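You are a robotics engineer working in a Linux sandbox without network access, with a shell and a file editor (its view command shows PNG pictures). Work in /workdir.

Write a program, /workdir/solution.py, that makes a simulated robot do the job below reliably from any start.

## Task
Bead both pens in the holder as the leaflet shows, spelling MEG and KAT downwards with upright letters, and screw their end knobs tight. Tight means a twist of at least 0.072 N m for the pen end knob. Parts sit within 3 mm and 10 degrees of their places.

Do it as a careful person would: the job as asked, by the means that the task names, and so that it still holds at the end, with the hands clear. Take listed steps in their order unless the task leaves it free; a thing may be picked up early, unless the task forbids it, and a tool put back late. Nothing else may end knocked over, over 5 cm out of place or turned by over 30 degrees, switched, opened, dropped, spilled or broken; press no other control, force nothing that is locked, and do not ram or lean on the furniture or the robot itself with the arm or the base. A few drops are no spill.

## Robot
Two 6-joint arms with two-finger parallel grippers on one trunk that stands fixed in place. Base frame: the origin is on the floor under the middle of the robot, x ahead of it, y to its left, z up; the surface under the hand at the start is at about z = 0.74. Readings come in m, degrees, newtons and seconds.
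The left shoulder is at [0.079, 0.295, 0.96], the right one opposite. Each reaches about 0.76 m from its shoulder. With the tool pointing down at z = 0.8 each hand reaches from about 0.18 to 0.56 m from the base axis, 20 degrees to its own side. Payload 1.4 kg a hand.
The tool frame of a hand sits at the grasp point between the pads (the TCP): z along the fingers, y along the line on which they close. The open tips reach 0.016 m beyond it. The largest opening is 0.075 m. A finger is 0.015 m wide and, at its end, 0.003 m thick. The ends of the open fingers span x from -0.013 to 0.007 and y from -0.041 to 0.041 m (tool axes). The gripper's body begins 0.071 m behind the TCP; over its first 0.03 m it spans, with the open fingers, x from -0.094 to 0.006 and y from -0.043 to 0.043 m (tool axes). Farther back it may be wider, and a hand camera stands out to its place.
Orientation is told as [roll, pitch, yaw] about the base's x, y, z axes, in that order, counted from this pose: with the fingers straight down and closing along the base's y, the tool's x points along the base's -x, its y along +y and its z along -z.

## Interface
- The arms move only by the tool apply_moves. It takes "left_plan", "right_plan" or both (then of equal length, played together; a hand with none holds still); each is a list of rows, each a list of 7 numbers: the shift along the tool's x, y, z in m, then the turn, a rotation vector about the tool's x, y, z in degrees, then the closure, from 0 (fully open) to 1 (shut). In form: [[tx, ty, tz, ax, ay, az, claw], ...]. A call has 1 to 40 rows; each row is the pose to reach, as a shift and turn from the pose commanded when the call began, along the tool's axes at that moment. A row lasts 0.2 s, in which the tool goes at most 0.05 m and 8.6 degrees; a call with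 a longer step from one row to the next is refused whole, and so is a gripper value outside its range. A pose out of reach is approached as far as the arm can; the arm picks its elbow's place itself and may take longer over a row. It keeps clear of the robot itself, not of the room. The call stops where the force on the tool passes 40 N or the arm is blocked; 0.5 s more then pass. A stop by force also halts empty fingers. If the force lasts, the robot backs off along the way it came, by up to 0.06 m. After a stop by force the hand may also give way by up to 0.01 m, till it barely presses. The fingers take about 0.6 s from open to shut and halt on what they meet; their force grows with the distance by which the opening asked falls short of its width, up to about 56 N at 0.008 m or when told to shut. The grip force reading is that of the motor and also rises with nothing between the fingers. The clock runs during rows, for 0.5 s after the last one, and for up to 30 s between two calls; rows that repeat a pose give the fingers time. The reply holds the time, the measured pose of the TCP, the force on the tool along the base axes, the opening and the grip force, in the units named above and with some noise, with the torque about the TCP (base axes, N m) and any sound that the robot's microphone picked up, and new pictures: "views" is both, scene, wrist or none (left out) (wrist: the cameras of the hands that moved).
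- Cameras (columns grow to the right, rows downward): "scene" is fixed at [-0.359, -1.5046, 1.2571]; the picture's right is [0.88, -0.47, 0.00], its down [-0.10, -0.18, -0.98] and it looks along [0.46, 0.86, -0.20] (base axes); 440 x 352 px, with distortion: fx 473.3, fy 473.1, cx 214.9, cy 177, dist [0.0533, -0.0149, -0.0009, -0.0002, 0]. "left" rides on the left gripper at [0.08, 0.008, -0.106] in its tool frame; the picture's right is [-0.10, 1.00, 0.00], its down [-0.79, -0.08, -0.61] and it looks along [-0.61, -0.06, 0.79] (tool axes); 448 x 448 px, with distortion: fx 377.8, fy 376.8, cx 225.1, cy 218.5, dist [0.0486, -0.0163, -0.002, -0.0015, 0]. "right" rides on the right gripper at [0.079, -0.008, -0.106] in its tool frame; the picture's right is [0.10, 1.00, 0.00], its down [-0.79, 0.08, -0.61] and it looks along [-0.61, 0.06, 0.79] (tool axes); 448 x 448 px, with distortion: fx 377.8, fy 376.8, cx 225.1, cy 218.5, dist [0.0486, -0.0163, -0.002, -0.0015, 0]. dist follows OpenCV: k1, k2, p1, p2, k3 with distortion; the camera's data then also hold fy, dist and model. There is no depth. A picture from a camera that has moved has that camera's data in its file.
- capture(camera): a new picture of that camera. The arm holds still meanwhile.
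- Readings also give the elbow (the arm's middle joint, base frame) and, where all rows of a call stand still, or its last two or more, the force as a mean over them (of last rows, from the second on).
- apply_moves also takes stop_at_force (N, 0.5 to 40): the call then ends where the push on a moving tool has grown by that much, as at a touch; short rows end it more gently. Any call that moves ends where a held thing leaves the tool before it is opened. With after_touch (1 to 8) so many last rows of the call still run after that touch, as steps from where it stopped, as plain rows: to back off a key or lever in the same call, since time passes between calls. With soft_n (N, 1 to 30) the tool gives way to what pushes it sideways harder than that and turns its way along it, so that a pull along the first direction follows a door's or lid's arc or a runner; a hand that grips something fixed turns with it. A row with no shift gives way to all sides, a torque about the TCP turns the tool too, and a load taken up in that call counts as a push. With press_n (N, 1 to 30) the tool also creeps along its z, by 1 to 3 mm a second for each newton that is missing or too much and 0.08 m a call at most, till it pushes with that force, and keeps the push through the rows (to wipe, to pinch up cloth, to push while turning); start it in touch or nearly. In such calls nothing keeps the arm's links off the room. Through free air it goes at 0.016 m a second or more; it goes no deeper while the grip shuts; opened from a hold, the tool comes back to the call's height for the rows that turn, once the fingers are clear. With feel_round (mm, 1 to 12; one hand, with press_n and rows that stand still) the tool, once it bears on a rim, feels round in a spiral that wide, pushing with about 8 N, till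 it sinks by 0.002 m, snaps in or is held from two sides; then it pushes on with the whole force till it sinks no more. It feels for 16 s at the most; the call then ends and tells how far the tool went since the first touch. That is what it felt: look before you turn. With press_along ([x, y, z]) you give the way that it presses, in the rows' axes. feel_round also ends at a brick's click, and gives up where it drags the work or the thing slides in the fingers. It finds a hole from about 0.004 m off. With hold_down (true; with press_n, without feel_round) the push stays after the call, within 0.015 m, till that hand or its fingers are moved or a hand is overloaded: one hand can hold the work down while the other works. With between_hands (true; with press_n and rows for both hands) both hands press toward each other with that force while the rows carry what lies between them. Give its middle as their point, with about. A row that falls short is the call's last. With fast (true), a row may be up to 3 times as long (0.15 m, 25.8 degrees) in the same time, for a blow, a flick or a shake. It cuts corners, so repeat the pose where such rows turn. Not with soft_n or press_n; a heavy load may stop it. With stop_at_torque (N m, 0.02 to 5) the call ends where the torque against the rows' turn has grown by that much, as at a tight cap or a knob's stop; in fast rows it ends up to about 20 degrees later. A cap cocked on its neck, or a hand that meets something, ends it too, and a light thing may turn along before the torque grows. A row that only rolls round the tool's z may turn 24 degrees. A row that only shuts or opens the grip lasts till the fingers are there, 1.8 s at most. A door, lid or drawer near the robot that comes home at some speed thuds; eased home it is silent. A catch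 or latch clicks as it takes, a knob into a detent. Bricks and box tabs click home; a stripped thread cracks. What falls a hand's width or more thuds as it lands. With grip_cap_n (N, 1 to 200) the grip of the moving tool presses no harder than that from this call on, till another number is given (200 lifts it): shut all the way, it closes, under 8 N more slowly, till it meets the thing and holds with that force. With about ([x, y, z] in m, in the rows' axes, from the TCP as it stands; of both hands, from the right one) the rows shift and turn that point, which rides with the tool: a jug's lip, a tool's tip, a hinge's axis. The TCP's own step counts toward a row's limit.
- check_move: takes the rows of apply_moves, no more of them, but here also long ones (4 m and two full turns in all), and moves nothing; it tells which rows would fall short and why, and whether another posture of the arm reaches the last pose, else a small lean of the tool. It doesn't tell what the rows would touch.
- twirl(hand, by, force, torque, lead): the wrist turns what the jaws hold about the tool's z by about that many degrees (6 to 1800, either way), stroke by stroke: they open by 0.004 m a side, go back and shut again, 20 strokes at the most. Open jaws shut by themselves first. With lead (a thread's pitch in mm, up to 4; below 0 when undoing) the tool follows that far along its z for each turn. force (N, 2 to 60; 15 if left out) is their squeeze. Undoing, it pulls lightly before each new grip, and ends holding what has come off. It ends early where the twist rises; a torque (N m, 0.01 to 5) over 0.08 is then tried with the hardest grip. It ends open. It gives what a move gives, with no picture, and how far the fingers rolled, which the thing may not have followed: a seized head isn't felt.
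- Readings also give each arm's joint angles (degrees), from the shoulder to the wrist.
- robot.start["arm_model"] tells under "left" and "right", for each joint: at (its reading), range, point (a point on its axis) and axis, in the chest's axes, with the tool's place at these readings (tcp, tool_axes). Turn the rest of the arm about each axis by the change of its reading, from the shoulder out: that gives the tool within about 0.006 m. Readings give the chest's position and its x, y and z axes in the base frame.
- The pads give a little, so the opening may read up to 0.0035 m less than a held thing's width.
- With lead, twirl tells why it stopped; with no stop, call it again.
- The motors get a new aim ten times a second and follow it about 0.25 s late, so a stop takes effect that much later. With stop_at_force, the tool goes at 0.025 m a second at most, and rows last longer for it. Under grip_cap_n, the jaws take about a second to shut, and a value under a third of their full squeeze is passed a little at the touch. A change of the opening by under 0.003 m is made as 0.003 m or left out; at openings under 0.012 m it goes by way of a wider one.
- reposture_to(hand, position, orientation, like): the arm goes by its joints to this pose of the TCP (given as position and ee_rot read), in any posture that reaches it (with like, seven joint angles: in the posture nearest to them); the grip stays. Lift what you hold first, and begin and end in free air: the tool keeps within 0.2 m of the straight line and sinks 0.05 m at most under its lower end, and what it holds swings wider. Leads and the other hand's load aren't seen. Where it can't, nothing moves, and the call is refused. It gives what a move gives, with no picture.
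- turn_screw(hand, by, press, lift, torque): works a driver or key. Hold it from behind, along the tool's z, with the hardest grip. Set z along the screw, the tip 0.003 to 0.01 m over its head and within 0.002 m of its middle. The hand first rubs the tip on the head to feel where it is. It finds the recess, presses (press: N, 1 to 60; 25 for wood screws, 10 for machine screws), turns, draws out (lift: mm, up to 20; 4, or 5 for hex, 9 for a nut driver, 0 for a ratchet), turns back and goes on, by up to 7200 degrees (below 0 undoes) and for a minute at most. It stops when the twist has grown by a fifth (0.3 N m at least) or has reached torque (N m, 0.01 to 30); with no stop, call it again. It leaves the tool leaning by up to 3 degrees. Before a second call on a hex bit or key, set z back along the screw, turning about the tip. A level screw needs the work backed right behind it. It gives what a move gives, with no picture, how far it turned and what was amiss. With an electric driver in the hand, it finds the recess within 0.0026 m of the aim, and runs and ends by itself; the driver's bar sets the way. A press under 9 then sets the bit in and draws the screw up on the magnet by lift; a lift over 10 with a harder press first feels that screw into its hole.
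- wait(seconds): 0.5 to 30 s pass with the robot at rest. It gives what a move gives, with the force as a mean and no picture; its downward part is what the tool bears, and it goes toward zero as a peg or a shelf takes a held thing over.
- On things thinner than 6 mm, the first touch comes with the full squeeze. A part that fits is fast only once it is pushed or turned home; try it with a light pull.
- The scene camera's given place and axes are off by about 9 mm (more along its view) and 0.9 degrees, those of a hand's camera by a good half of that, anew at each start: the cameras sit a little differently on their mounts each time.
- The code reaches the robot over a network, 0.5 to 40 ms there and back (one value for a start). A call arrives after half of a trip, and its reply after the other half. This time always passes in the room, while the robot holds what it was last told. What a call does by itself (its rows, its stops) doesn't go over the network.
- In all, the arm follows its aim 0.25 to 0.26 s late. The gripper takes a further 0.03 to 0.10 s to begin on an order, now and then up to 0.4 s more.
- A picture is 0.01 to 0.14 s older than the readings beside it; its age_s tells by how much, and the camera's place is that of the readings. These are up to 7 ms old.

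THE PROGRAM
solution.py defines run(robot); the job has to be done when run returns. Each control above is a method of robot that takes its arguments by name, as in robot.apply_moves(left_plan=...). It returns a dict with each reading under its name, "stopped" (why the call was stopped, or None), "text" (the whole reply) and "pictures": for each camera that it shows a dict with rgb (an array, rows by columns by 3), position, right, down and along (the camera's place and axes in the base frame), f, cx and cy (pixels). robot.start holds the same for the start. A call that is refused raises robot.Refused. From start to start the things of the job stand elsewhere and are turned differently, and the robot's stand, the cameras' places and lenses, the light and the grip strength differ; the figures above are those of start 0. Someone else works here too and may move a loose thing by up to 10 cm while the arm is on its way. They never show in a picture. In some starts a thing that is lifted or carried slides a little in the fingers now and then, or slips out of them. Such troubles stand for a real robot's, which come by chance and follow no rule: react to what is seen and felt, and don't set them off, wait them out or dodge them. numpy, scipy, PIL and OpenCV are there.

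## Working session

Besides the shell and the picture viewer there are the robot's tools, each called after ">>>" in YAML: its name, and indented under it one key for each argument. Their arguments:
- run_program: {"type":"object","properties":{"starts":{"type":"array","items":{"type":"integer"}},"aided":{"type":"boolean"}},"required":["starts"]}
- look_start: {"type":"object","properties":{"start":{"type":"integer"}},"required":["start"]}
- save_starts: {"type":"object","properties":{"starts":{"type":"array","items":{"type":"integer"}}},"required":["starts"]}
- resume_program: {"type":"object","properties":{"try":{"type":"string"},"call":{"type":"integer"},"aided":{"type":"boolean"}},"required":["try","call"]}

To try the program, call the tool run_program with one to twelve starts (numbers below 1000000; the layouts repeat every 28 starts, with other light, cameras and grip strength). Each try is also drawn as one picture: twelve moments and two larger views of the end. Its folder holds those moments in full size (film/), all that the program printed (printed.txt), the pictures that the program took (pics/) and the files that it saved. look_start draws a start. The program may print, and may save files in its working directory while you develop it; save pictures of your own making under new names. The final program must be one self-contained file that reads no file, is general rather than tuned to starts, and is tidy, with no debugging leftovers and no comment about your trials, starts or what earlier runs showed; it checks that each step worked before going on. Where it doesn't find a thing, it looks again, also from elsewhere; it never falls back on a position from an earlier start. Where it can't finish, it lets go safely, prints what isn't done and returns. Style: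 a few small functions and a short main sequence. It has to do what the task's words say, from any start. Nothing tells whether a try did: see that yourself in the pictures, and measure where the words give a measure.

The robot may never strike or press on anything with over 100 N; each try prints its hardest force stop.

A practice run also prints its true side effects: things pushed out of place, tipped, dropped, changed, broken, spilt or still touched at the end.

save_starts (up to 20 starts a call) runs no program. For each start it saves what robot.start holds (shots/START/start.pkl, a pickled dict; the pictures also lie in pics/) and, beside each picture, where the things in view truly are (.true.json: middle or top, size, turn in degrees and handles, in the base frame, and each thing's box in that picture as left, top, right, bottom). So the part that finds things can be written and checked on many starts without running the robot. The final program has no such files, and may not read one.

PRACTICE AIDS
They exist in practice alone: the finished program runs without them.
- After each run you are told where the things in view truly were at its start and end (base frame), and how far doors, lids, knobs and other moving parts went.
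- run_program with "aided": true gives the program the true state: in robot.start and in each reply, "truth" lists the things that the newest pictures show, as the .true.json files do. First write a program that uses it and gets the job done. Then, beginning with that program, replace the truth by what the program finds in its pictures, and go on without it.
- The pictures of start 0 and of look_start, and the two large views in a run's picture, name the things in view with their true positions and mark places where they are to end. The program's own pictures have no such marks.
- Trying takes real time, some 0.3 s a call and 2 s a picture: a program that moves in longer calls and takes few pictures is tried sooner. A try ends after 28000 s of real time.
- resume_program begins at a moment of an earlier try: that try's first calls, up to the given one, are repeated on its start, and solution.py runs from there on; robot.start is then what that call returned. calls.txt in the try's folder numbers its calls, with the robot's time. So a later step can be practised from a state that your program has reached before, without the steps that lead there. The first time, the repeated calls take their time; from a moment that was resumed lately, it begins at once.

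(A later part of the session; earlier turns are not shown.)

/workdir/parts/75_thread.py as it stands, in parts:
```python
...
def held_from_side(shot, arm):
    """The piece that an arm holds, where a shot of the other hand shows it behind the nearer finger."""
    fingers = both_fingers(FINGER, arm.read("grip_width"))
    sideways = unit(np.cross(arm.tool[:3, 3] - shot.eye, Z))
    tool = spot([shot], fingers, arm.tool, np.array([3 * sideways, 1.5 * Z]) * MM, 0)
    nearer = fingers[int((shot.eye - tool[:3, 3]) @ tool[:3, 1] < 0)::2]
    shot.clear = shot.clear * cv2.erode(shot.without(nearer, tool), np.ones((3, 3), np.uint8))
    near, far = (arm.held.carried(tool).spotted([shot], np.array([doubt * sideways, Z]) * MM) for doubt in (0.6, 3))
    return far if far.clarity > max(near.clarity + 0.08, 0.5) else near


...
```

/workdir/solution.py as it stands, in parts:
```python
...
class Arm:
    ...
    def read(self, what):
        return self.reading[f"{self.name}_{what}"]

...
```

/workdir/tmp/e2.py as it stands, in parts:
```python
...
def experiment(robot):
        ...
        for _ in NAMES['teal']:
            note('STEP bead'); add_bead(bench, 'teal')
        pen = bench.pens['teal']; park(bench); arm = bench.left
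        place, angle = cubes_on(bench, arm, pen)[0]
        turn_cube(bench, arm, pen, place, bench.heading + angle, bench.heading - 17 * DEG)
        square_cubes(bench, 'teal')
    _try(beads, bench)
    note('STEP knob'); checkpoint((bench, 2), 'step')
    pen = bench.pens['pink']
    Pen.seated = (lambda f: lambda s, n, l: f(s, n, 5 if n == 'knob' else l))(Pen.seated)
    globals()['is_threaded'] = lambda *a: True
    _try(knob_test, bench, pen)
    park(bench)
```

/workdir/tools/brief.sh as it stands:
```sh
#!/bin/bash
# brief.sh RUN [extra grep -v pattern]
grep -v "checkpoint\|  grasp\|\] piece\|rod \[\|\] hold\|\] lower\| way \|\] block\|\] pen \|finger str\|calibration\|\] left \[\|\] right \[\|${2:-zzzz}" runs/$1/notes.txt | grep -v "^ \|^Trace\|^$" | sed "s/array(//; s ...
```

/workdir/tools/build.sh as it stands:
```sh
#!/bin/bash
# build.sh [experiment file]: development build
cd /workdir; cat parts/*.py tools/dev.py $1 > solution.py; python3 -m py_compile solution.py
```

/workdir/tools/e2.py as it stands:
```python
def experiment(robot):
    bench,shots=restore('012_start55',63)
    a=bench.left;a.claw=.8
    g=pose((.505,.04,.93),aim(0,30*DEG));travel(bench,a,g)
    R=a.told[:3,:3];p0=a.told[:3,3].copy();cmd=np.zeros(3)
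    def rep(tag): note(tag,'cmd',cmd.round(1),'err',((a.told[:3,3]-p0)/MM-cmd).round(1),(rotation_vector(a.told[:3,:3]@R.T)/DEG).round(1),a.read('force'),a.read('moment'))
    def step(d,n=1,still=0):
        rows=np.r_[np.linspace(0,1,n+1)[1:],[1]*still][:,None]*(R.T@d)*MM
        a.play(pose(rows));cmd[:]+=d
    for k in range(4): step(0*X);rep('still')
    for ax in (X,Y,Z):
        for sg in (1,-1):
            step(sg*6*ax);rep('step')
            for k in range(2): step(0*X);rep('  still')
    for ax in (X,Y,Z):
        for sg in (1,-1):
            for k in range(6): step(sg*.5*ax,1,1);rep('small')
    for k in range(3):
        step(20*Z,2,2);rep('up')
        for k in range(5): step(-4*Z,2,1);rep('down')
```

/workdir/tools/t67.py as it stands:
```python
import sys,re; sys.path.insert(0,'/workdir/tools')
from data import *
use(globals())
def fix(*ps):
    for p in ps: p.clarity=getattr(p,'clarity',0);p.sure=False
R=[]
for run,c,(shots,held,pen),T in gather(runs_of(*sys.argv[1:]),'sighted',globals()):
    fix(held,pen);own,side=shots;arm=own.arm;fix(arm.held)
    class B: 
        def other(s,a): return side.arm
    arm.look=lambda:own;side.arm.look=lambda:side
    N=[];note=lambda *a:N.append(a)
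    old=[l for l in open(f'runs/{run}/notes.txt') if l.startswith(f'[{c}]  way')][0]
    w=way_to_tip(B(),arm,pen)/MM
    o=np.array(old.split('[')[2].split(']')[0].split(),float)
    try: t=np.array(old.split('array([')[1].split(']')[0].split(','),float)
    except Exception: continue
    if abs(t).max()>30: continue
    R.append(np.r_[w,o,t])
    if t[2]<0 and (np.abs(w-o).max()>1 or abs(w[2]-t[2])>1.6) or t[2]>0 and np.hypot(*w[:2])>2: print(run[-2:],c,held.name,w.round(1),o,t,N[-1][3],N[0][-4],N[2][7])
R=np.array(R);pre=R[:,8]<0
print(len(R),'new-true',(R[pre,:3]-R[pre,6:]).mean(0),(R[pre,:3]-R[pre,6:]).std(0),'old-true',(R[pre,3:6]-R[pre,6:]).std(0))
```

```bash
cd /workdir; sed -i 's/far.clarity > max(near.clarity + 0.08, 0.5) else/far.clarity > max(near.clarity - 0.03, 0.52) else/' parts/75_thread.py; python3 tools/t67.py 024 | grep -v "^36 .*purple"
```

```text
28 261 white [ 2.6 -0.6 -9.6] [ 2.5 -0.6 -9.3] [ 0.  0. -8.] 0 0.49 0.43
28 267 white [ 0.5  0.1 -4.9] [ 0.4  0.1 -4.6] [-2.  1. -3.] 0 0.52 0.33
28 421 blue [-1.  -0.7 -3.9] [-0.9 -0.8 -3.3] [-1. -1. -2.] 0 0.8 0.55
28 433 blue [-0.2  0.1 -4.6] [ 0.   0.2 -4.2] [-1. -1. -3.] 0 0.8 0.58
28 478 yellow [ 2.1 -0.8 10.5] [ 0.7 -0.6 10.9] [-1. -1. 12.] 0 0.8 0.66
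28 595 orange [  7.5   1.7 -15.7] [  7.6   1.7 -15.6] [  8.  -1. -14.] 0 0.77 0.67
28 600 orange [-0.1  0.2 -3.7] [ 0.1  0.1 -3.3] [ 0. -2. -2.] 0 0.74 0.64
29 154 white [ -3.6  -1.5 -14.2] [ -3.1  -1.3 -16.3] [ -1.  -1. -15.] 0 0.44 0.42
29 272 black [ 0.7 -0.5 -4.6] [ 0.8 -0.4 -3.3] [ 1. -1. -3.] 0 0.57 0.64
29 276 black [-0.3 -0.9 -5.4] [-0.1 -0.6 -3.5] [ 0. -2. -4.] 0 0.57 0.64
33 333 black [ 0.7  1.1 -4.8] [ 0.6  1.1 -4.8] [ 1.  1. -3.] 0 0.54 0.68
33 344 black [-0.5  0.3 -3.1] [-0.4  0.2 -2.6] [ 0.  0. -1.] 0 0.54 0.66
35 140 white [-0.  -0.2 -3.7] [ 0.1 -0.2 -3.5] [-1.  0. -2.] 0 0.58 0.67
35 143 white [ 2.5 -0.5 13.2] [-2.  -0.2 14. ] [ 0.  0. 14.] 0 0.49 0.66
36 181 black [  0.    0.3 -10.8] [  1.3   0.2 -11.5] [  0.   1. -11.] 0 0.56 0.63
36 557 red [-2.1  0.3 12.1] [-2.2  0.4 12. ] [ 1.  2. 12.] 0 0.8 0.62
36 814 knob [ -1.4  -8.4 -14.2] [ -0.5  -8.1 -13.6] [ -3.  -3. -12.] 0 0.48 0.33
36 819 knob [-1.5 -0.3 -4.5] [ 0.2  0.2 -3.1] [-2.  5. -2.] 0 0.38 0.02
40 347 black [ -0.2  -2.  -13.7] [  1.2  -2.1 -14.2] [  2.  -2. -13.] 0 0.57 0.65
40 367 black [-0.9 -0.9 -4.2] [-0.2 -1.3 -3. ] [ 1. -1. -4.] 0 0.53 0.63
40 373 black [-0.5  0.2 -4.6] [ 0.1 -0.1 -3.3] [ 2.  0. -4.] 0 0.54 0.62
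134 new-true [-0.2121 -0.1006 -0.6905] [1.8752 1.2174 0.8285] old-true [2.3973 1.1892 0.7655]
```

```bash
cd /workdir; python3 - <<'E'
s=open('tmp/e2.py').read()
s=s.replace("    pen = bench.pens['pink']\n","    pen = bench.pens['pink']\n    if any(p.name == 'knob' and p.sure and not p.stands for p in bench.pieces):\n        for p in bench.pieces:\n            if p.name == 'knob' and p.stands: p.name = 'teal'; p.sure = True\n")
open('tmp/e2.py','w').write(s)
E
tools/build.sh tmp/e2.py; python3 -m pyflakes solution.py 2>/dev/null | head
```

```text
(no output)
```

>>> run_program:
  starts: [57,60,47,54,65,66,39,59,52,53,56,61]
  aided: true

```text
start 57: the program ran to its end; ended at 1166 s after 693 calls; force stops 0; side effects: none; picture: runs/026_start57/film.png
truly, at the start (base frame, m): pink pen middle [0.527, 0.211, 0.823], turned -92.0 degrees; white round bead middle [0.559, -0.064, 0.755], turned 59.0 degrees; green letter bead middle [0.645, -0.15, 0.747], turned -4.0 degrees; yellow letter bead middle [0.505, -0.158, 0.755], turned 164.0 degrees; red letter bead middle [0.565, 0.095, 0.747], turned 101.0 degrees; white round bead middle [0.537, -0.255, 0.747], turned -73.0 degrees; teal pen middle [0.458, 0.216, 0.823], turned -92.0 degrees; black round bead middle [0.602, 0.16, 0.747], turned -121.0 degrees; blue letter bead middle [0.384, -0.142, 0.747], turned 98.0 degrees; purple letter bead middle [0.613, 0.066, 0.747], turned -39.0 degrees; orange letter bead middle [0.36, -0.237, 0.747], turned -76.0 degrees; black round bead middle [0.629, -0.002, 0.747], turned -19.0 degrees; pen end knob middle [0.462, -0.075, 0.756], turned 14.0 degrees; pen end knob middle [0.466, -0.255, 0.747], turned 14.0 degrees; pen rack middle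 [0.492, 0.212, 0.76], turned -92.0 degrees; brown leather cuff middle [0.53, -0.412, 0.759], turned 0.0 degrees
truly, at the end (base frame, m): pink pen middle [0.505, 0.09, 0.823], turned -147.0 degrees; white round bead middle [0.559, -0.064, 0.755], turned 59.0 degrees; green letter bead middle [0.7, -0.207, 0.747], turned 11.0 degrees; yellow letter bead middle [0.505, -0.158, 0.755], turned 164.0 degrees; red letter bead middle [0.505, 0.01, 0.831], turned 180.0 degrees; white round bead middle [0.537, -0.255, 0.747], turned -73.0 degrees; teal pen middle [0.505, 0.01, 0.823], turned -90.0 degrees; black round bead middle [0.602, 0.16, 0.747], turned -121.0 degrees; blue letter bead middle [0.384, -0.142, 0.747], turned 98.0 degrees; purple letter bead middle [0.613, 0.066, 0.747], turned -39.0 degrees; orange letter bead middle [0.36, -0.237, 0.747], turned -76.0 degrees; black round bead middle [0.506, 0.01, 0.845], turned -41.0 degrees; pen end knob middle [0.505, 0.09, 0.902], turned 18.0 degrees; pen end knob middle [0.466, -0.255, 0.747], turned 14.0 degrees; pen rack middle [0.492, 0.213, 0.76], turned -93.0 degrees; black leather cuff middle [0.53, -0.328, 0.759], turned 0.0 degrees
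real 2541 s; pictures 172

start 60: the simulator could not run this start; take another

start 47: the program ran to its end; ended at 1784 s after 1170 calls; force stops 0; side effects: none; picture: runs/026_start47/film.png
truly, at the start (base frame, m): pink pen middle [0.511, 0.218, 0.823], turned -62.0 degrees; white round bead middle [0.398, 0.07, 0.747], turned -87.0 degrees; green letter bead middle [0.351, -0.141, 0.747], turned 143.0 degrees; yellow letter bead middle [0.522, -0.298, 0.747], turned 11.0 degrees; red letter bead middle [0.402, -0.247, 0.747], turned 56.0 degrees; white round bead middle [0.395, -0.316, 0.747], turned -107.0 degrees; teal pen middle [0.449, 0.188, 0.823], turned -62.0 degrees; black round bead middle [0.623, 0.051, 0.747], turned 150.0 degrees; blue letter bead middle [0.644, -0.205, 0.747], turned -58.0 degrees; purple letter bead middle [0.389, -0.023, 0.747], turned 10.0 degrees; orange letter bead middle [0.632, -0.293, 0.747], turned 139.0 degrees; black round bead middle [0.555, -0.081, 0.747], turned -179.0 degrees; pen end knob middle [0.453, -0.148, 0.756], turned 90.0 degrees; pen end knob middle [0.453, -0.262, 0.756], turned 90.0 degrees; teal round bead middle [0.491, -0.186, 0.755], turned 90.0 degrees; bead peg board middle [0.51, -0.205, 0.746], turned -90.0 degrees
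truly, at the end (base frame, m): pink pen middle [0.505, 0.04, 0.823], turned -26.0 degrees; green letter bead middle [0.351, -0.141, 0.747], turned 143.0 degrees; yellow letter bead middle [0.507, -0.039, 0.831], turned 90.0 degrees; red letter bead middle [0.402, -0.247, 0.747], turned 56.0 degrees; white round bead middle [0.395, -0.316, 0.747], turned -107.0 degrees; teal pen middle [0.506, -0.039, 0.823], turned -30.0 degrees; black round bead middle [0.507, -0.039, 0.845], turned -179.0 degrees; blue letter bead middle [0.644, -0.205, 0.747], turned -58.0 degrees; purple letter bead middle [0.389, -0.023, 0.747], turned 10.0 degrees; orange letter bead middle [0.632, -0.293, 0.747], turned 139.0 degrees; black round bead middle [0.271, -0.061, 0.747], turned -123.0 degrees; pen end knob middle [0.311, -0.102, 0.748], turned 121.0 degrees; pen end knob middle [0.453, -0.262, 0.756], turned 90.0 degrees; pen rack middle [0.483, 0.204, 0.76], turned -62.0 degrees; teal round bead middle [0.491, -0.186, 0.755], turned 90.0 degrees
Trying again, as the knob piece does not go onto the pink pen.
real 3452 s; pictures 271

start 54: the simulator could not run this start; take another

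start 65: the program ran to its end; ended at 274 s after 125 calls; force stops 0; side effects: none; picture: runs/026_start65/film.png
truly, at the start (base frame, m): pink pen middle [0.269, 0.578, 0.823], turned -24.0 degrees; white round bead middle [0.372, 0.18, 0.747], turned 119.0 degrees; green letter bead middle [0.498, 0.071, 0.747], turned 116.0 degrees; yellow letter bead middle [0.605, 0.173, 0.747], turned -159.0 degrees; red letter bead middle [0.599, 0.288, 0.747], turned 150.0 degrees; white round bead middle [0.64, 0.267, 0.747], turned -142.0 degrees; teal pen middle [0.239, 0.516, 0.823], turned -24.0 degrees; black round bead middle [0.508, 0.251, 0.755], turned 37.0 degrees; blue letter bead middle [0.324, 0.199, 0.747], turned 9.0 degrees; purple letter bead middle [0.551, 0.397, 0.747], turned -135.0 degrees; orange letter bead middle [0.448, 0.126, 0.747], turned -27.0 degrees; black round bead middle [0.446, 0.346, 0.747], turned -62.0 degrees; pen end knob middle [0.425, 0.216, 0.756], turned 135.0 degrees; pen end knob middle [0.482, 0.139, 0.756], turned -104.0 degrees; pen rack middle [0.255, 0.546, 0.76], turned -24.0 degrees; teal round bead middle [0.479, 0.216, 0.755], turned 135.0 degrees
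truly, at the end (base frame, m): pink pen middle [0.269, 0.578, 0.823], turned -24.0 degrees; white round bead middle [0.372, 0.18, 0.747], turned 119.0 degrees; green letter bead middle [0.498, 0.071, 0.747], turned 116.0 degrees; yellow letter bead middle [0.605, 0.173, 0.747], turned -159.0 degrees; red letter bead middle [0.599, 0.288, 0.747], turned 150.0 degrees; white round bead middle [0.64, 0.267, 0.747], turned -142.0 degrees; teal pen middle [0.239, 0.516, 0.823], turned -24.0 degrees; black round bead middle [0.508, 0.251, 0.755], turned 37.0 degrees; blue letter bead middle [0.324, 0.199, 0.747], turned 9.0 degrees; purple letter bead middle [0.551, 0.397, 0.747], turned -135.0 degrees; orange letter bead middle [0.448, 0.126, 0.747], turned -27.0 degrees; black round bead middle [0.446, 0.346, 0.747], turned -62.0 degrees; pen end knob middle [0.425, 0.216, 0.756], turned 135.0 degrees; pen end knob middle [0.482, 0.139, 0.756], turned -104.0 degrees; pen rack middle [0.255, 0.546, 0.76], turned -24.0 degrees; teal round bead middle [0.479, 0.216, 0.755], turned 135.0 degrees
Trying again, as the left arm was held up on its way.
Trying again, as the left arm was held up on its way.
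Trying again, as the left arm was held up on its way.
Trying again, as the left arm was held up on its way.
bench, name)
                        ~~~~^^^^^^^^^^^^^
  File "solution.py", line 1440, in seat_pen
    persist(bench, lambda: insert(bench, fetch(bench, name, socket), socket, bench.heading), lambda: stands_in_holder(bench, pen))
    ~~~~~~~^^^^^^^^^^^^^^^^^^^^^^^^^^^^^^^^^^^^^^^^^^^^^^^^^^^^^^^^^^^^^^^^^^^^^^^^^^^^^^^^^^^^^^^^^^^^^^^^^^^^^^^^^^^^^^^^^^^^^^^
  File "solution.py", line 1434, in persist
    raise Trouble("a step failed again and again")
sol.Trouble: a step failed again and again

real 957 s; pictures 58

start 66: the program ran to its end; ended at 1310 s after 779 calls; force stops 0; side effects: none; picture: runs/026_start66/film.png
truly, at the start (base frame, m): pink pen middle [0.472, 0.21, 0.823], turned -80.0 degrees; white round bead middle [0.483, 0.037, 0.747], turned 99.0 degrees; yellow letter bead middle [0.452, -0.224, 0.747], turned 176.0 degrees; red letter bead middle [0.651, 0.117, 0.747], turned 61.0 degrees; white round bead middle [0.715, -0.117, 0.747], turned -143.0 degrees; teal pen middle [0.404, 0.201, 0.823], turned -80.0 degrees; black round bead middle [0.581, 0.282, 0.747], turned 6.0 degrees; blue letter bead middle [0.394, -0.037, 0.747], turned 173.0 degrees; purple letter bead middle [0.375, 0.11, 0.747], turned 121.0 degrees; orange letter bead middle [0.778, -0.179, 0.747], turned 65.0 degrees; black round bead middle [0.386, 0.001, 0.747], turned -12.0 degrees; pen end knob middle [0.645, -0.004, 0.748], turned 44.0 degrees; pen end knob middle [0.581, -0.137, 0.756], turned 170.0 degrees; pen rack middle [0.438, 0.204, 0.76], turned -80.0 degrees; brown leather cuff middle [0.58, -0.362, 0.759], turned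 0.0 degrees; beige leather cuff middle [0.58, -0.32, 0.759], turned 0.0 degrees
truly, at the end (base frame, m): pink pen middle [0.555, 0.14, 0.823], turned 26.0 degrees; white round bead middle [0.483, 0.037, 0.747], turned 99.0 degrees; green letter bead middle [0.378, -0.115, 0.747], turned -81.0 degrees; yellow letter bead middle [0.452, -0.224, 0.747], turned 176.0 degrees; red letter bead middle [0.651, 0.117, 0.747], turned 61.0 degrees; white round bead middle [0.71, -0.024, 0.747], turned -141.0 degrees; teal pen middle [0.555, 0.06, 0.823], turned -90.0 degrees; black round bead middle [0.581, 0.282, 0.747], turned 6.0 degrees; blue letter bead middle [0.394, -0.037, 0.747], turned 173.0 degrees; purple letter bead middle [0.375, 0.11, 0.747], turned 121.0 degrees; orange letter bead middle [0.768, -0.18, 0.747], turned 66.0 degrees; black round bead middle [0.386, 0.001, 0.747], turned -12.0 degrees; pen end knob middle [0.555, 0.14, 0.902], turned -126.0 degrees; pen end knob middle [0.581, -0.137, 0.756], turned 170.0 degrees; pen rack middle [0.437, 0.205, 0.76], turned -81.0 degrees
Trying again, as the orange piece is not in the fingers.
Trying again, as the right arm was held up on its way.
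Trying again, as the holder, the rack or the peg board was not found.
Trying again, as the holder, the rack or the peg board was not found.
real 2593 s; pictures 215

start 39: the program ran to its end; ended at 609 s after 354 calls; force stops 0; side effects: none; picture: runs/026_start39/film.png
truly, at the start (base frame, m): pink pen middle [0.567, 0.341, 0.823], turned -97.0 degrees; white round bead middle [0.404, 0.156, 0.747], turned 26.0 degrees; green letter bead middle [0.412, -0.068, 0.747], turned -100.0 degrees; yellow letter bead middle [0.499, -0.164, 0.747], turned 107.0 degrees; red letter bead middle [0.468, 0.086, 0.747], turned 4.0 degrees; white round bead middle [0.758, -0.046, 0.747], turned 16.0 degrees; teal pen middle [0.499, 0.352, 0.823], turned -97.0 degrees; black round bead middle [0.676, 0.026, 0.747], turned -32.0 degrees; blue letter bead middle [0.443, -0.03, 0.747], turned 58.0 degrees; purple letter bead middle [0.665, 0.239, 0.747], turned 87.0 degrees; orange letter bead middle [0.614, -0.161, 0.747], turned -63.0 degrees; black round bead middle [0.63, -0.004, 0.755], turned 99.0 degrees; pen end knob middle [0.492, 0.045, 0.748], turned 13.0 degrees; pen end knob middle [0.503, -0.112, 0.756], turned 90.0 degrees; pen rack middle [0.532, 0.345, 0.76], turned -97.0 degrees; brown leather cuff middle [0.58, -0.312, 0.759], turned 0.0 degrees
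truly, at the end (base frame, m): pink pen middle [0.563, 0.339, 0.823], turned -105.0 degrees; white round bead middle [0.404, 0.156, 0.747], turned 26.0 degrees; green letter bead middle [0.412, -0.068, 0.747], turned -100.0 degrees; yellow letter bead middle [0.499, -0.164, 0.747], turned 107.0 degrees; red letter bead middle [0.468, 0.086, 0.747], turned 4.0 degrees; white round bead middle [0.758, -0.046, 0.747], turned 16.0 degrees; teal pen middle [0.556, 0.11, 0.823], turned -150.0 degrees; black round bead middle [0.676, 0.026, 0.747], turned -32.0 degrees; blue letter bead middle [0.443, -0.03, 0.747], turned 58.0 degrees; purple letter bead middle [0.665, 0.239, 0.747], turned 87.0 degrees; orange letter bead middle [0.614, -0.161, 0.747], turned -63.0 degrees; black round bead middle [0.63, -0.004, 0.755], turned 99.0 degrees; pen end knob middle [0.492, 0.045, 0.748], turned 13.0 degrees; pen end knob middle [0.503, -0.112, 0.756], turned 90.0 degrees; pen rack middle [0.532, 0.351, 0.76], turned -103.0 degrees
Trying again, as the holder, the rack or the peg board was not found.
Trying again, as the holder, the rack or the peg board was not found.
Trying again, as the holder, the rack or the peg board was not found.
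Trying again, as the holder, the rack or the peg board was not found.
bench, name)
                        ~~~~^^^^^^^^^^^^^
  File "solution.py", line 1440, in seat_pen
    persist(bench, lambda: insert(bench, fetch(bench, name, socket), socket, bench.heading), lambda: stands_in_holder(bench, pen))
    ~~~~~~~^^^^^^^^^^^^^^^^^^^^^^^^^^^^^^^^^^^^^^^^^^^^^^^^^^^^^^^^^^^^^^^^^^^^^^^^^^^^^^^^^^^^^^^^^^^^^^^^^^^^^^^^^^^^^^^^^^^^^^^
  File "solution.py", line 1434, in persist
    raise Trouble("a step failed again and again")
sol.Trouble: a step failed again and again

real 1415 s; pictures 167

start 59: the program ran to its end; ended at 1347 s after 804 calls; force stops 0; side effects: none; picture: runs/026_start59/film.png
truly, at the start (base frame, m): pink pen middle [0.469, 0.301, 0.823], turned -77.0 degrees; white round bead middle [0.358, 0.104, 0.747], turned 21.0 degrees; yellow letter bead middle [0.465, -0.213, 0.747], turned 76.0 degrees; red letter bead middle [0.44, 0.133, 0.747], turned -22.0 degrees; white round bead middle [0.68, -0.181, 0.747], turned 58.0 degrees; teal pen middle [0.401, 0.288, 0.823], turned -77.0 degrees; purple letter bead middle [0.547, -0.067, 0.755], turned -171.0 degrees; black round bead middle [0.449, 0.097, 0.747], turned -64.0 degrees; pen end knob middle [0.431, 0.033, 0.748], turned 180.0 degrees; pen rack middle [0.435, 0.293, 0.76], turned -77.0 degrees; brown leather cuff middle [0.53, -0.362, 0.759], turned 0.0 degrees; beige leather cuff middle [0.53, -0.32, 0.759], turned 0.0 degrees; cuff rest middle [0.53, -0.32, 0.748], turned -90.0 degrees; black leather cuff middle [0.53, -0.278, 0.759], turned 0.0 degrees; teal round bead middle [0.491, -0.086, 0.755], turned 90.0 degrees; bead peg board middle [0.51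, -0.105, 0.746], turned -90.0 degrees
truly, at the end (base frame, m): pink pen middle [0.505, 0.14, 0.823], turned 148.0 degrees; green letter bead middle [0.307, -0.13, 0.747], turned -103.0 degrees; yellow letter bead middle [0.465, -0.213, 0.747], turned 76.0 degrees; white round bead middle [0.68, -0.181, 0.747], turned 58.0 degrees; teal pen middle [0.506, 0.061, 0.823], turned -90.0 degrees; black round bead middle [0.574, 0.043, 0.747], turned -38.0 degrees; blue letter bead middle [0.569, -0.217, 0.747], turned 80.0 degrees; purple letter bead middle [0.547, -0.067, 0.755], turned -171.0 degrees; orange letter bead middle [0.506, 0.061, 0.831], turned -93.0 degrees; black round bead middle [0.507, 0.061, 0.845], turned -76.0 degrees; pen end knob middle [0.505, 0.14, 0.902], turned 148.0 degrees; pen end knob middle [0.502, -0.222, 0.748], turned 60.0 degrees; pen rack middle [0.435, 0.294, 0.76], turned -77.0 degrees
real 2760 s; pictures 200

start 52: the simulator could not run this start; take another

start 53: the program did not end by itself; ended at 98 s after 64 calls; force stops 0; side effects: none; picture: runs/026_start53/film.png
truly, at the start (base frame, m): pink pen middle [0.589, 0.379, 0.823], turned -60.0 degrees; white round bead middle [0.621, 0.064, 0.747], turned 88.0 degrees; green letter bead middle [0.713, -0.106, 0.747], turned -113.0 degrees; yellow letter bead middle [0.355, -0.036, 0.747], turned 36.0 degrees; red letter bead middle [0.463, 0.187, 0.747], turned 123.0 degrees; white round bead middle [0.485, -0.07, 0.756], turned 37.0 degrees; teal pen middle [0.527, 0.347, 0.823], turned -60.0 degrees; black round bead middle [0.409, 0.1, 0.747], turned 93.0 degrees; blue letter bead middle [0.387, -0.139, 0.747], turned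 -98.0 degrees; purple letter bead middle [0.486, 0.268, 0.747], turned -128.0 degrees; orange letter bead middle [0.653, -0.025, 0.747], turned -111.0 degrees; black round bead middle [0.472, 0.137, 0.747], turned -103.0 degrees; pen end knob middle [0.49, 0.012, 0.756], turned 87.0 degrees; pen end knob middle [0.484, -0.101, 0.756], turned 87.0 degrees; brown leather cuff middle [0.58, -0.312, 0.759], turned 0.0 degrees; beige leather cuff middle [0.58, -0.27, 0.759], turned 0.0 degrees
truly, at the end (base frame, m): pink pen middle [0.589, 0.379, 0.823], turned -60.0 degrees; white round bead middle [0.621, 0.064, 0.747], turned 88.0 degrees; green letter bead middle [0.713, -0.106, 0.747], turned -113.0 degrees; yellow letter bead middle [0.355, -0.036, 0.747], turned 36.0 degrees; red letter bead middle [0.463, 0.187, 0.747], turned 123.0 degrees; white round bead middle [0.485, -0.07, 0.756], turned 37.0 degrees; teal pen middle [0.527, 0.347, 0.823], turned -60.0 degrees; black round bead middle [0.409, 0.1, 0.747], turned 93.0 degrees; blue letter bead middle [0.387, -0.139, 0.747], turned -98.0 degrees; purple letter bead middle [0.486, 0.268, 0.747], turned -128.0 degrees; orange letter bead middle [0.653, -0.025, 0.747], turned -111.0 degrees; black round bead middle [0.472, 0.137, 0.747], turned -103.0 degrees; pen end knob middle [0.49, 0.012, 0.756], turned 87.0 degrees; pen end knob middle [0.484, -0.101, 0.756], turned 87.0 degrees

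start 56: the simulator could not run this start; take another

start 61: the program ran to its end; ended at 1318 s after 814 calls; force stops 0; side effects: none; picture: runs/026_start61/film.png
truly, at the start (base frame, m): pink pen middle [0.444, 0.227, 0.823], turned -78.0 degrees; white round bead middle [0.253, -0.013, 0.747], turned -62.0 degrees; green letter bead middle [0.603, -0.206, 0.747], turned 6.0 degrees; yellow letter bead middle [0.62, -0.139, 0.747], turned -166.0 degrees; red letter bead middle [0.436, 0.045, 0.747], turned 74.0 degrees; white round bead middle [0.586, -0.282, 0.747], turned -84.0 degrees; teal pen middle [0.375, 0.215, 0.823], turned -78.0 degrees; black round bead middle [0.435, 0.135, 0.747], turned 33.0 degrees; blue letter bead middle [0.615, -0.241, 0.747], turned -107.0 degrees; purple letter bead middle [0.341, 0.135, 0.747], turned -133.0 degrees; orange letter bead middle [0.31, -0.227, 0.747], turned 154.0 degrees; black round bead middle [0.612, -0.004, 0.747], turned -15.0 degrees; pen end knob middle [0.421, -0.103, 0.756], turned 95.0 degrees; pen end knob middle [0.43, -0.217, 0.756], turned 95.0 degrees; pen rack middle [0.41, 0.219, 0.76], turned -78.0 degrees; brown leather cuff middle [0.53, -0.412, 0.759], turned 0.0 degrees
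truly, at the end (base frame, m): pink pen middle [0.505, 0.09, 0.823], turned 33.0 degrees; white round bead middle [0.253, -0.013, 0.747], turned -62.0 degrees; green letter bead middle [0.603, -0.206, 0.747], turned 6.0 degrees; yellow letter bead middle [0.62, -0.139, 0.747], turned -166.0 degrees; red letter bead middle [0.436, 0.045, 0.747], turned 74.0 degrees; white round bead middle [0.586, -0.282, 0.747], turned -84.0 degrees; teal pen middle [0.505, 0.01, 0.823], turned -150.0 degrees; black round bead middle [0.506, 0.01, 0.845], turned 66.0 degrees; blue letter bead middle [0.506, 0.01, 0.831], turned -92.0 degrees; purple letter bead middle [0.341, 0.135, 0.747], turned -133.0 degrees; orange letter bead middle [0.31, -0.227, 0.747], turned 154.0 degrees; black round bead middle [0.612, -0.004, 0.747], turned -15.0 degrees; pen end knob middle [0.505, 0.09, 0.902], turned -69.0 degrees; pen end knob middle [0.43, -0.216, 0.756], turned 95.0 degrees; pen rack middle [0.405, 0.219, 0.76], turned -79.0 degrees; teal round bead middle [0.462, -0.138, 0.755], turned 95.0 degrees
real 2609 s; pictures 188
```

```bash
cd /workdir; ls runs | grep 026; ls runs/026_start53 runs/026_start60 2>&1 | head -30; cat runs/026_start53/printed.txt | tail; tail -3 runs/026_start53/calls.txt | cut -c1-300; free -m; cat /sys/fs/cgroup/memory.max /sys/fs/cgroup/memory.events 2>/dev/null; df -h /workdir | tail -1; du -sh runs tmp
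```

```text
026_start39
026_start47
026_start52
026_start53
026_start54
026_start56
026_start57
026_start59
026_start60
026_start61
026_start65
026_start66
runs/026_start53:
calls.txt
film
film.png
pics
printed.txt
solution.py

runs/026_start60:
pics
printed.txt
solution.py
62 95.1 s apply_moves
63 95.8 s apply_moves
64 98.2 s apply_moves
               total        used        free      shared  buff/cache   available
Mem:            3984         363        3093          13         757        3621
Swap:              0           0           0
/dev/vda        252G  5.9G   76G   8% /
3.7G	runs
725M	tmp
```

```bash
cd /workdir; tools/brief.sh 026_start57 "views" | head -150
```

```text
[64] STEP teal
[70] examine pen teal [-0.2 0. -0.9] 0.66 true ([7., -5., -0.]), -92.0, -62, 2, 2)
[72] pick teal [-0.3 0.8 -2.7] 0.74 0.66
[77] travel left [0.492 0.013 0.863] gap -12
[83] travel left [0.462 0.037 0.903] gap 5
[87] stands teal [1.3 2.9 0.7] 0.63 true ([7., -3., -1.]), -90.0, 0, 0, 0)
[87] STEP pink
[94] examine pen pink [0. 1.2 -0.6] 0.61 true ([6., -4., -0.]), -93.0, -62, 0, 0)
[96] pick pink [-0. 0.7 -2.1] 0.74 0.61
[100] travel left [0.49 0.093 0.866] gap -14
[106] travel left [0.465 0.109 0.907] gap 7
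[110] stands pink [0.9 2.4 0.3] 0.59 true ([6., -3., -1.]), -90.0, 0, 1, 0)
[117] examine white -> white [0.5318 -0.252 0.7475] [-0.8 0.1 -0.1] up 1.0 0.79 true ([5., -3., -0.]), -73.0, -3, 0, 0)
[124] examine teal -> teal [0.4978 -0.1182 0.7562] [-0.3 -0.4 1.2] up 1.0 0.77 true ([5., -3., -1.]), 93.0, 1, 0, 0)
[131] read [('pink', 3, np.float64(1.0), 89), ('red', 25, np.float64(-1.0), 63), ('red', 25, np.float64(1.0), 61)]
[131] examine pink -> pink [0.5786 -0.1511 0.7539] [1.3 -0.4 -0.2] up 1.0 0.83 true ([3., -3., 1.]), -87.0, 3, 0, 0)
[137] examine white -> white [0.5532 -0.0616 0.7559] [-0.5 -0.3 0.3] up 1.0 0.83 true ([6., -2., -1.]), 59.0, 1, 0, 0)
[143] read [('blue', 27, np.float64(0.0), 6), ('blue', 27, np.float64(1.0), 6), ('green', 62, np.float64(-1.0), 0)]
[143] examine green -> blue [0.6397 -0.146 0.746 ] [-0.9 0.4 -0.6] up 0.0 0.0 true ([-256., 4., 1.]), 98.0, 60, 0, 90)
[149] examine knob -> white [0.4602 -0.2529 0.7469] [-0.5 0.5 -0.2] up 1.0 0.3 true ([77., -2., 0.]), -73.0, 8, 0, 0)
[155] examine knob -> knob [0.4555 -0.0728 0.7558] [-0.1 -1.1 0.4] up 1.0 0.52 true ([7., -2., 0.]), 14.0, -4, 0, 0)
[155] SPECIAL red {'orange': np.float64(0.1), 'white': np.float64(0.1), 'blue': np.float64(0.2), 'yellow': np.float64(0.6), 'purple': np.float64(0.6), 'red': np.float64(4
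[155] STEP bead
[158] travel left [0.51 0.162 0.832] gap 7
[162] read [('red', 3, np.float64(1.0), 47), ('red', 3, np.float64(-1.0), 37), ('pink', 26, np.float64(-1.0), 34)]
[162] examine red -> red [0.5607 0.0952 0.7459] [-0.4 -2.2 1.5] up 1.0 0.83 true ([4., -0., 1.]), 101.0, 11, 0, 0)
[162] travel left [0.562 0.101 0.77 ] gap -2
[164] pick red [-1.8 -0.3 1.7] 0.81 0.83
[168] travel left [0.493 0.013 0.929] gap 5
[203] sits red [-0.4 4.5 0.5] 0.48 piece 0.7 bare 0.21 true ([6., -6., -1.]), 176.0, -3, 2, 2)
[203] STEP bead
[212] examine black -> black [0.6262 0.0037 0.7463] [1.4 2.4 -0. ] up 1.0 0.71 true ([3., -6., 1.]), -19.0, 6, 0, 0)
[214] pick black [-1. 1.3 0.1] 0.7 0.71
[246] sits black [1.4 1.9 -0.6] 0.46 piece 0.64 bare 0.05 true ([5., -4., 1.]), -57.0, 1, 2, 2)
[253] measure left [-1.4 5.4 0.9] 0.58 true ([6., -6., -1.]), -90.0, 0, 2, 2)
[253] cube [(0, np.float64(0.6)), (12, np.float64(0.44)), (-2, np.float64(0.6))]
[253] cubes [-2] [('teal', 0.746, -90.0, 2), ('red', 0.824, 176.0, 2), ('black', 0.838, -57.0, 2)]
[259] turn cube 0.0144
[270] measure left [-2.4 3.3 0.7] 0.53 true ([6., -4., -1.]), -90.0, 0, 1, 2)
[270] cube [(-17, np.float64(0.6)), (-45, np.float64(0.31)), (-17, np.float64(0.59))]
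[270] cubes [-17] [('teal', 0.746, -90.0, 1), ('red', 0.824, 163.0, 1), ('black', 0.838, -71.0, 1)]
[273] turn cube 0.0138
[284] measure left [1.7 1.6 0.8] 0.58 true ([5., -5., -1.]), -90.0, 0, 0, 0)
[284] cube [(5, np.float64(0.59)), (9, np.float64(0.57)), (-21, np.float64(0.29))]
[284] cubes [5] [('teal', 0.746, -90.0, 0), ('red', 0.824, 180.0, 0), ('black', 0.838, -41.0, 0)]
[284] STEP knob
[291] examine knob -> knob [0.4533 -0.0697 0.7589] [-2.1 3.1 3.1] up 1.0 0.57 true ([9., -5., -3.]), 14.0, -1, 0, 0)
[293] pick knob [0.6 1.7 -0.8] 0.53 0.57
[319] measure left [-4.2 2.4 -1.8] 0.6 true ([8., -6., 1.]), -90.0, 0, 1, 2)
[319] tighten left 0.0 20 40
[323] quick 0 0.0131 None 0.04
[328] quick 1 0.0131 None 0.11
[333] quick 2 0.0131 None 0.07
[340] quick 3 0.0134 None 0.08
[345] quick 4 0.0134 None 0.06
[351] quick 5 0.0134 None 0.06
[356] quick 6 0.0134 None 0.06
[361] quick 7 0.0134 None 0.11
[366] quick 8 0.0134 None 0.07
[371] quick 9 0.0131 None 0.1
[376] quick 10 0.0131 None 0.11
[381] quick 11 0.0134 None 0.07
[386] quick 12 0.0134 None 0.05
[392] quick 13 0.0134 None 0.05
[398] quick 14 0.0134 None 0.06
[403] quick 15 0.0134 None 0.1
[408] quick 16 0.0134 None 0.03
[413] quick 17 0.0134 None 0.03
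[418] quick 18 0.0128 None 0.04
[421] open [('pink', 0.746, -95.0, 0), ('pen', 0.895, -139.0, 0)]
[429] hard 19 0.0125 1 89 0.04 [0.04, 0.04, 0.04, 0.03] [-3.3, 0.9, -0.1] [('pink', 0.746, -95.0, 1), ('pen', 0.895, 137.0, 1)] 
[432] open [('pink', 0.746, -94.0, 0), ('pen', 0.895, 138.0, 0)]
[440] hard 20 0.0128 1 89 -0.03 [0.05, -0.01, 0.07, 0.0] [2.5, -0.4, 0.7] [('pink', 0.746, -95.0, 0), ('pen', 0.894, 51.0, 0)] 
[443] open [('pink', 0.746, -95.0, 0), ('pen', 0.894, 51.0, 0)]
[451] hard 21 0.0128 1 89 0.07 [0.09, 0.02, 0.04, 0.07] [0.7, -0.3, -0.4] [('pink', 0.746, -95.0, 1), ('pen', 0.894, -35.0, 1)] 
[454] open [('pink', 0.746, -94.0, 0), ('pen', 0.894, -34.0, 0)]
[462] hard 22 0.0128 1 89 0.04 [-0.01, 0.06, 0.05, 0.04] [-2.2, 0.5, -0.1] [('pink', 0.746, -95.0, 0), ('pen', 0.895, -121.0, 1)] 
[465] open [('pink', 0.746, -93.0, 0), ('pen', 0.894, -118.0, 0)]
[474] hard 23 0.0128 1 89 0.07 [0.05, 0.05, 0.01, 0.06] [-2.5, 0.3, 0.4] [('pink', 0.746, -96.0, 0), ('pen', 0.894, 154.0, 0)] 
[477] open [('pink', 0.746, -94.0, 0), ('pen', 0.894, 155.0, 0)]
[485] hard 24 0.0128 1 89 0.05 [0.1, 0.05, 0.06, 0.08] [-1.2, -0.1, -0.4] [('pink', 0.746, -96.0, 0), ('pen', 0.894, 71.0, 0)] 
[488] open [('pink', 0.746, -94.0, 0), ('pen', 0.894, 73.0, 0)]
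[496] hard 25 0.0128 1 34 0.02 [-0.02, 0.02, 0.02, 0.03] [-1.8, 0.4, 0.1] [('pink', 0.746, -98.0, 0), ('pen', 0.894, 44.0, 0)] stopped in row 14 (left hand): the torque g
[502] step 35.3 0.1 0.113 [1.9, -1.3, 0.3] [-99.0, 43.0]
[508] step 37.7 0.11 0.112 [0.0, -1.7, -0.1] [-99.0, 42.0]
[514] step 40.5 0.12 0.135 [0.1, -1.2, -1.2] [-100.0, 39.0]
[520] step 42.5 0.16 0.148 [2.9, -1.7, -1.0] [-100.0, 37.0]
[526] step 44.8 0.14 0.143 [-0.8, -1.0, -0.3] [-101.0, 36.0]
[532] step 47.5 0.14 0.13 [2.4, -0.9, 0.2] [-100.0, 34.0]
[538] step 49.8 0.1 0.1 [-1.8, 1.2, 0.1] [-100.0, 34.0]
[544] step 52.5 0.12 0.15 [-2.4, 1.0, -0.2] [-101.0, 33.0]
[550] step 54.6 0.14 0.135 [-2.0, 0.1, 0.0] [-101.0, 33.0]
[556] step 57.4 0.22 0.182 [2.7, -1.2, 0.6] [-103.0, 31.0]
[562] step 60.0 0.18 0.207 [-2.5, 0.8, -1.4] [-104.0, 30.0]
[568] step 62.4 0.31 0.235 [-2.2, 1.0, -0.6] [-106.0, 27.0]
[574] step 64.4 0.24 0.238 [-3.2, 0.6, 0.7] [-108.0, 26.0]
[580] step 67.1 0.31 0.245 [-3.3, 1.3, 0.6] [-110.0, 24.0]
[586] back 56.2 [0.04, 0.04, 0.06, 0.04] [-100.0, 34.0]
[589] open [('pink', 0.746, -94.0, 0), ('pen', 0.894, 41.0, 0)]
[597] hard 26 0.0125 1 5 -0.01 [0.03, 0.03, 0.0, 0.01] [-1.7, 1.5, -1.4] [('pink', 0.746, -96.0, 1), ('pen', 0.894, 39.0, 1)] stopped in row 4 (left hand): the torque gre
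[603] step 7.2 0.09 0.1 [2.8, -3.1, 0.6] [-98.0, 37.0]
[609] step 9.2 0.1 0.108 [2.5, -1.3, -0.4] [-99.0, 35.0]
[615] step 11.7 0.13 0.168 [3.8, -2.2, -0.1] [-101.0, 33.0]
[621] step 14.4 0.22 0.175 [3.4, -3.0, -1.1] [-103.0, 31.0]
[627] step 17.0 0.23 0.218 [3.3, -2.5, -1.1] [-105.0, 28.0]
[633] step 19.3 0.21 0.21 [3.4, -3.4, -0.4] [-107.0, 27.0]
[639] step 21.7 0.19 0.235 [2.9, -2.0, 0.2] [-109.0, 25.0]
[645] step 24.2 0.25 0.24 [2.6, -2.4, 0.4] [-110.0, 23.0]
[651] step 27.1 0.27 0.245 [3.7, -2.4, 1.2] [-112.0, 22.0]
[657] step 29.6 0.23 0.218 [0.5, -0.7, -0.1] [-114.0, 20.0]
[663] step 32.1 0.23 0.155 [4.5, -1.6, 0.6] [-117.0, 17.0]
[669] step 35.1 0.14 0.078 [2.6, -2.3, -0.1] [-120.0, 14.0]
[675] step 37.6 0.09 0.015 [4.8, -1.3, -0.1] [-123.0, 12.0]
[681] step 40.2 0.02 -0.03 [0.9, -0.1, -0.3] [-132.0, 9.0]
[687] back 29.1 [-0.07, -0.04, -0.05, -0.03] [-144.0, 21.0]
[690] open [('pink', 0.746, -147.0, 0), ('pen', 0.894, 18.0, 0)]
```

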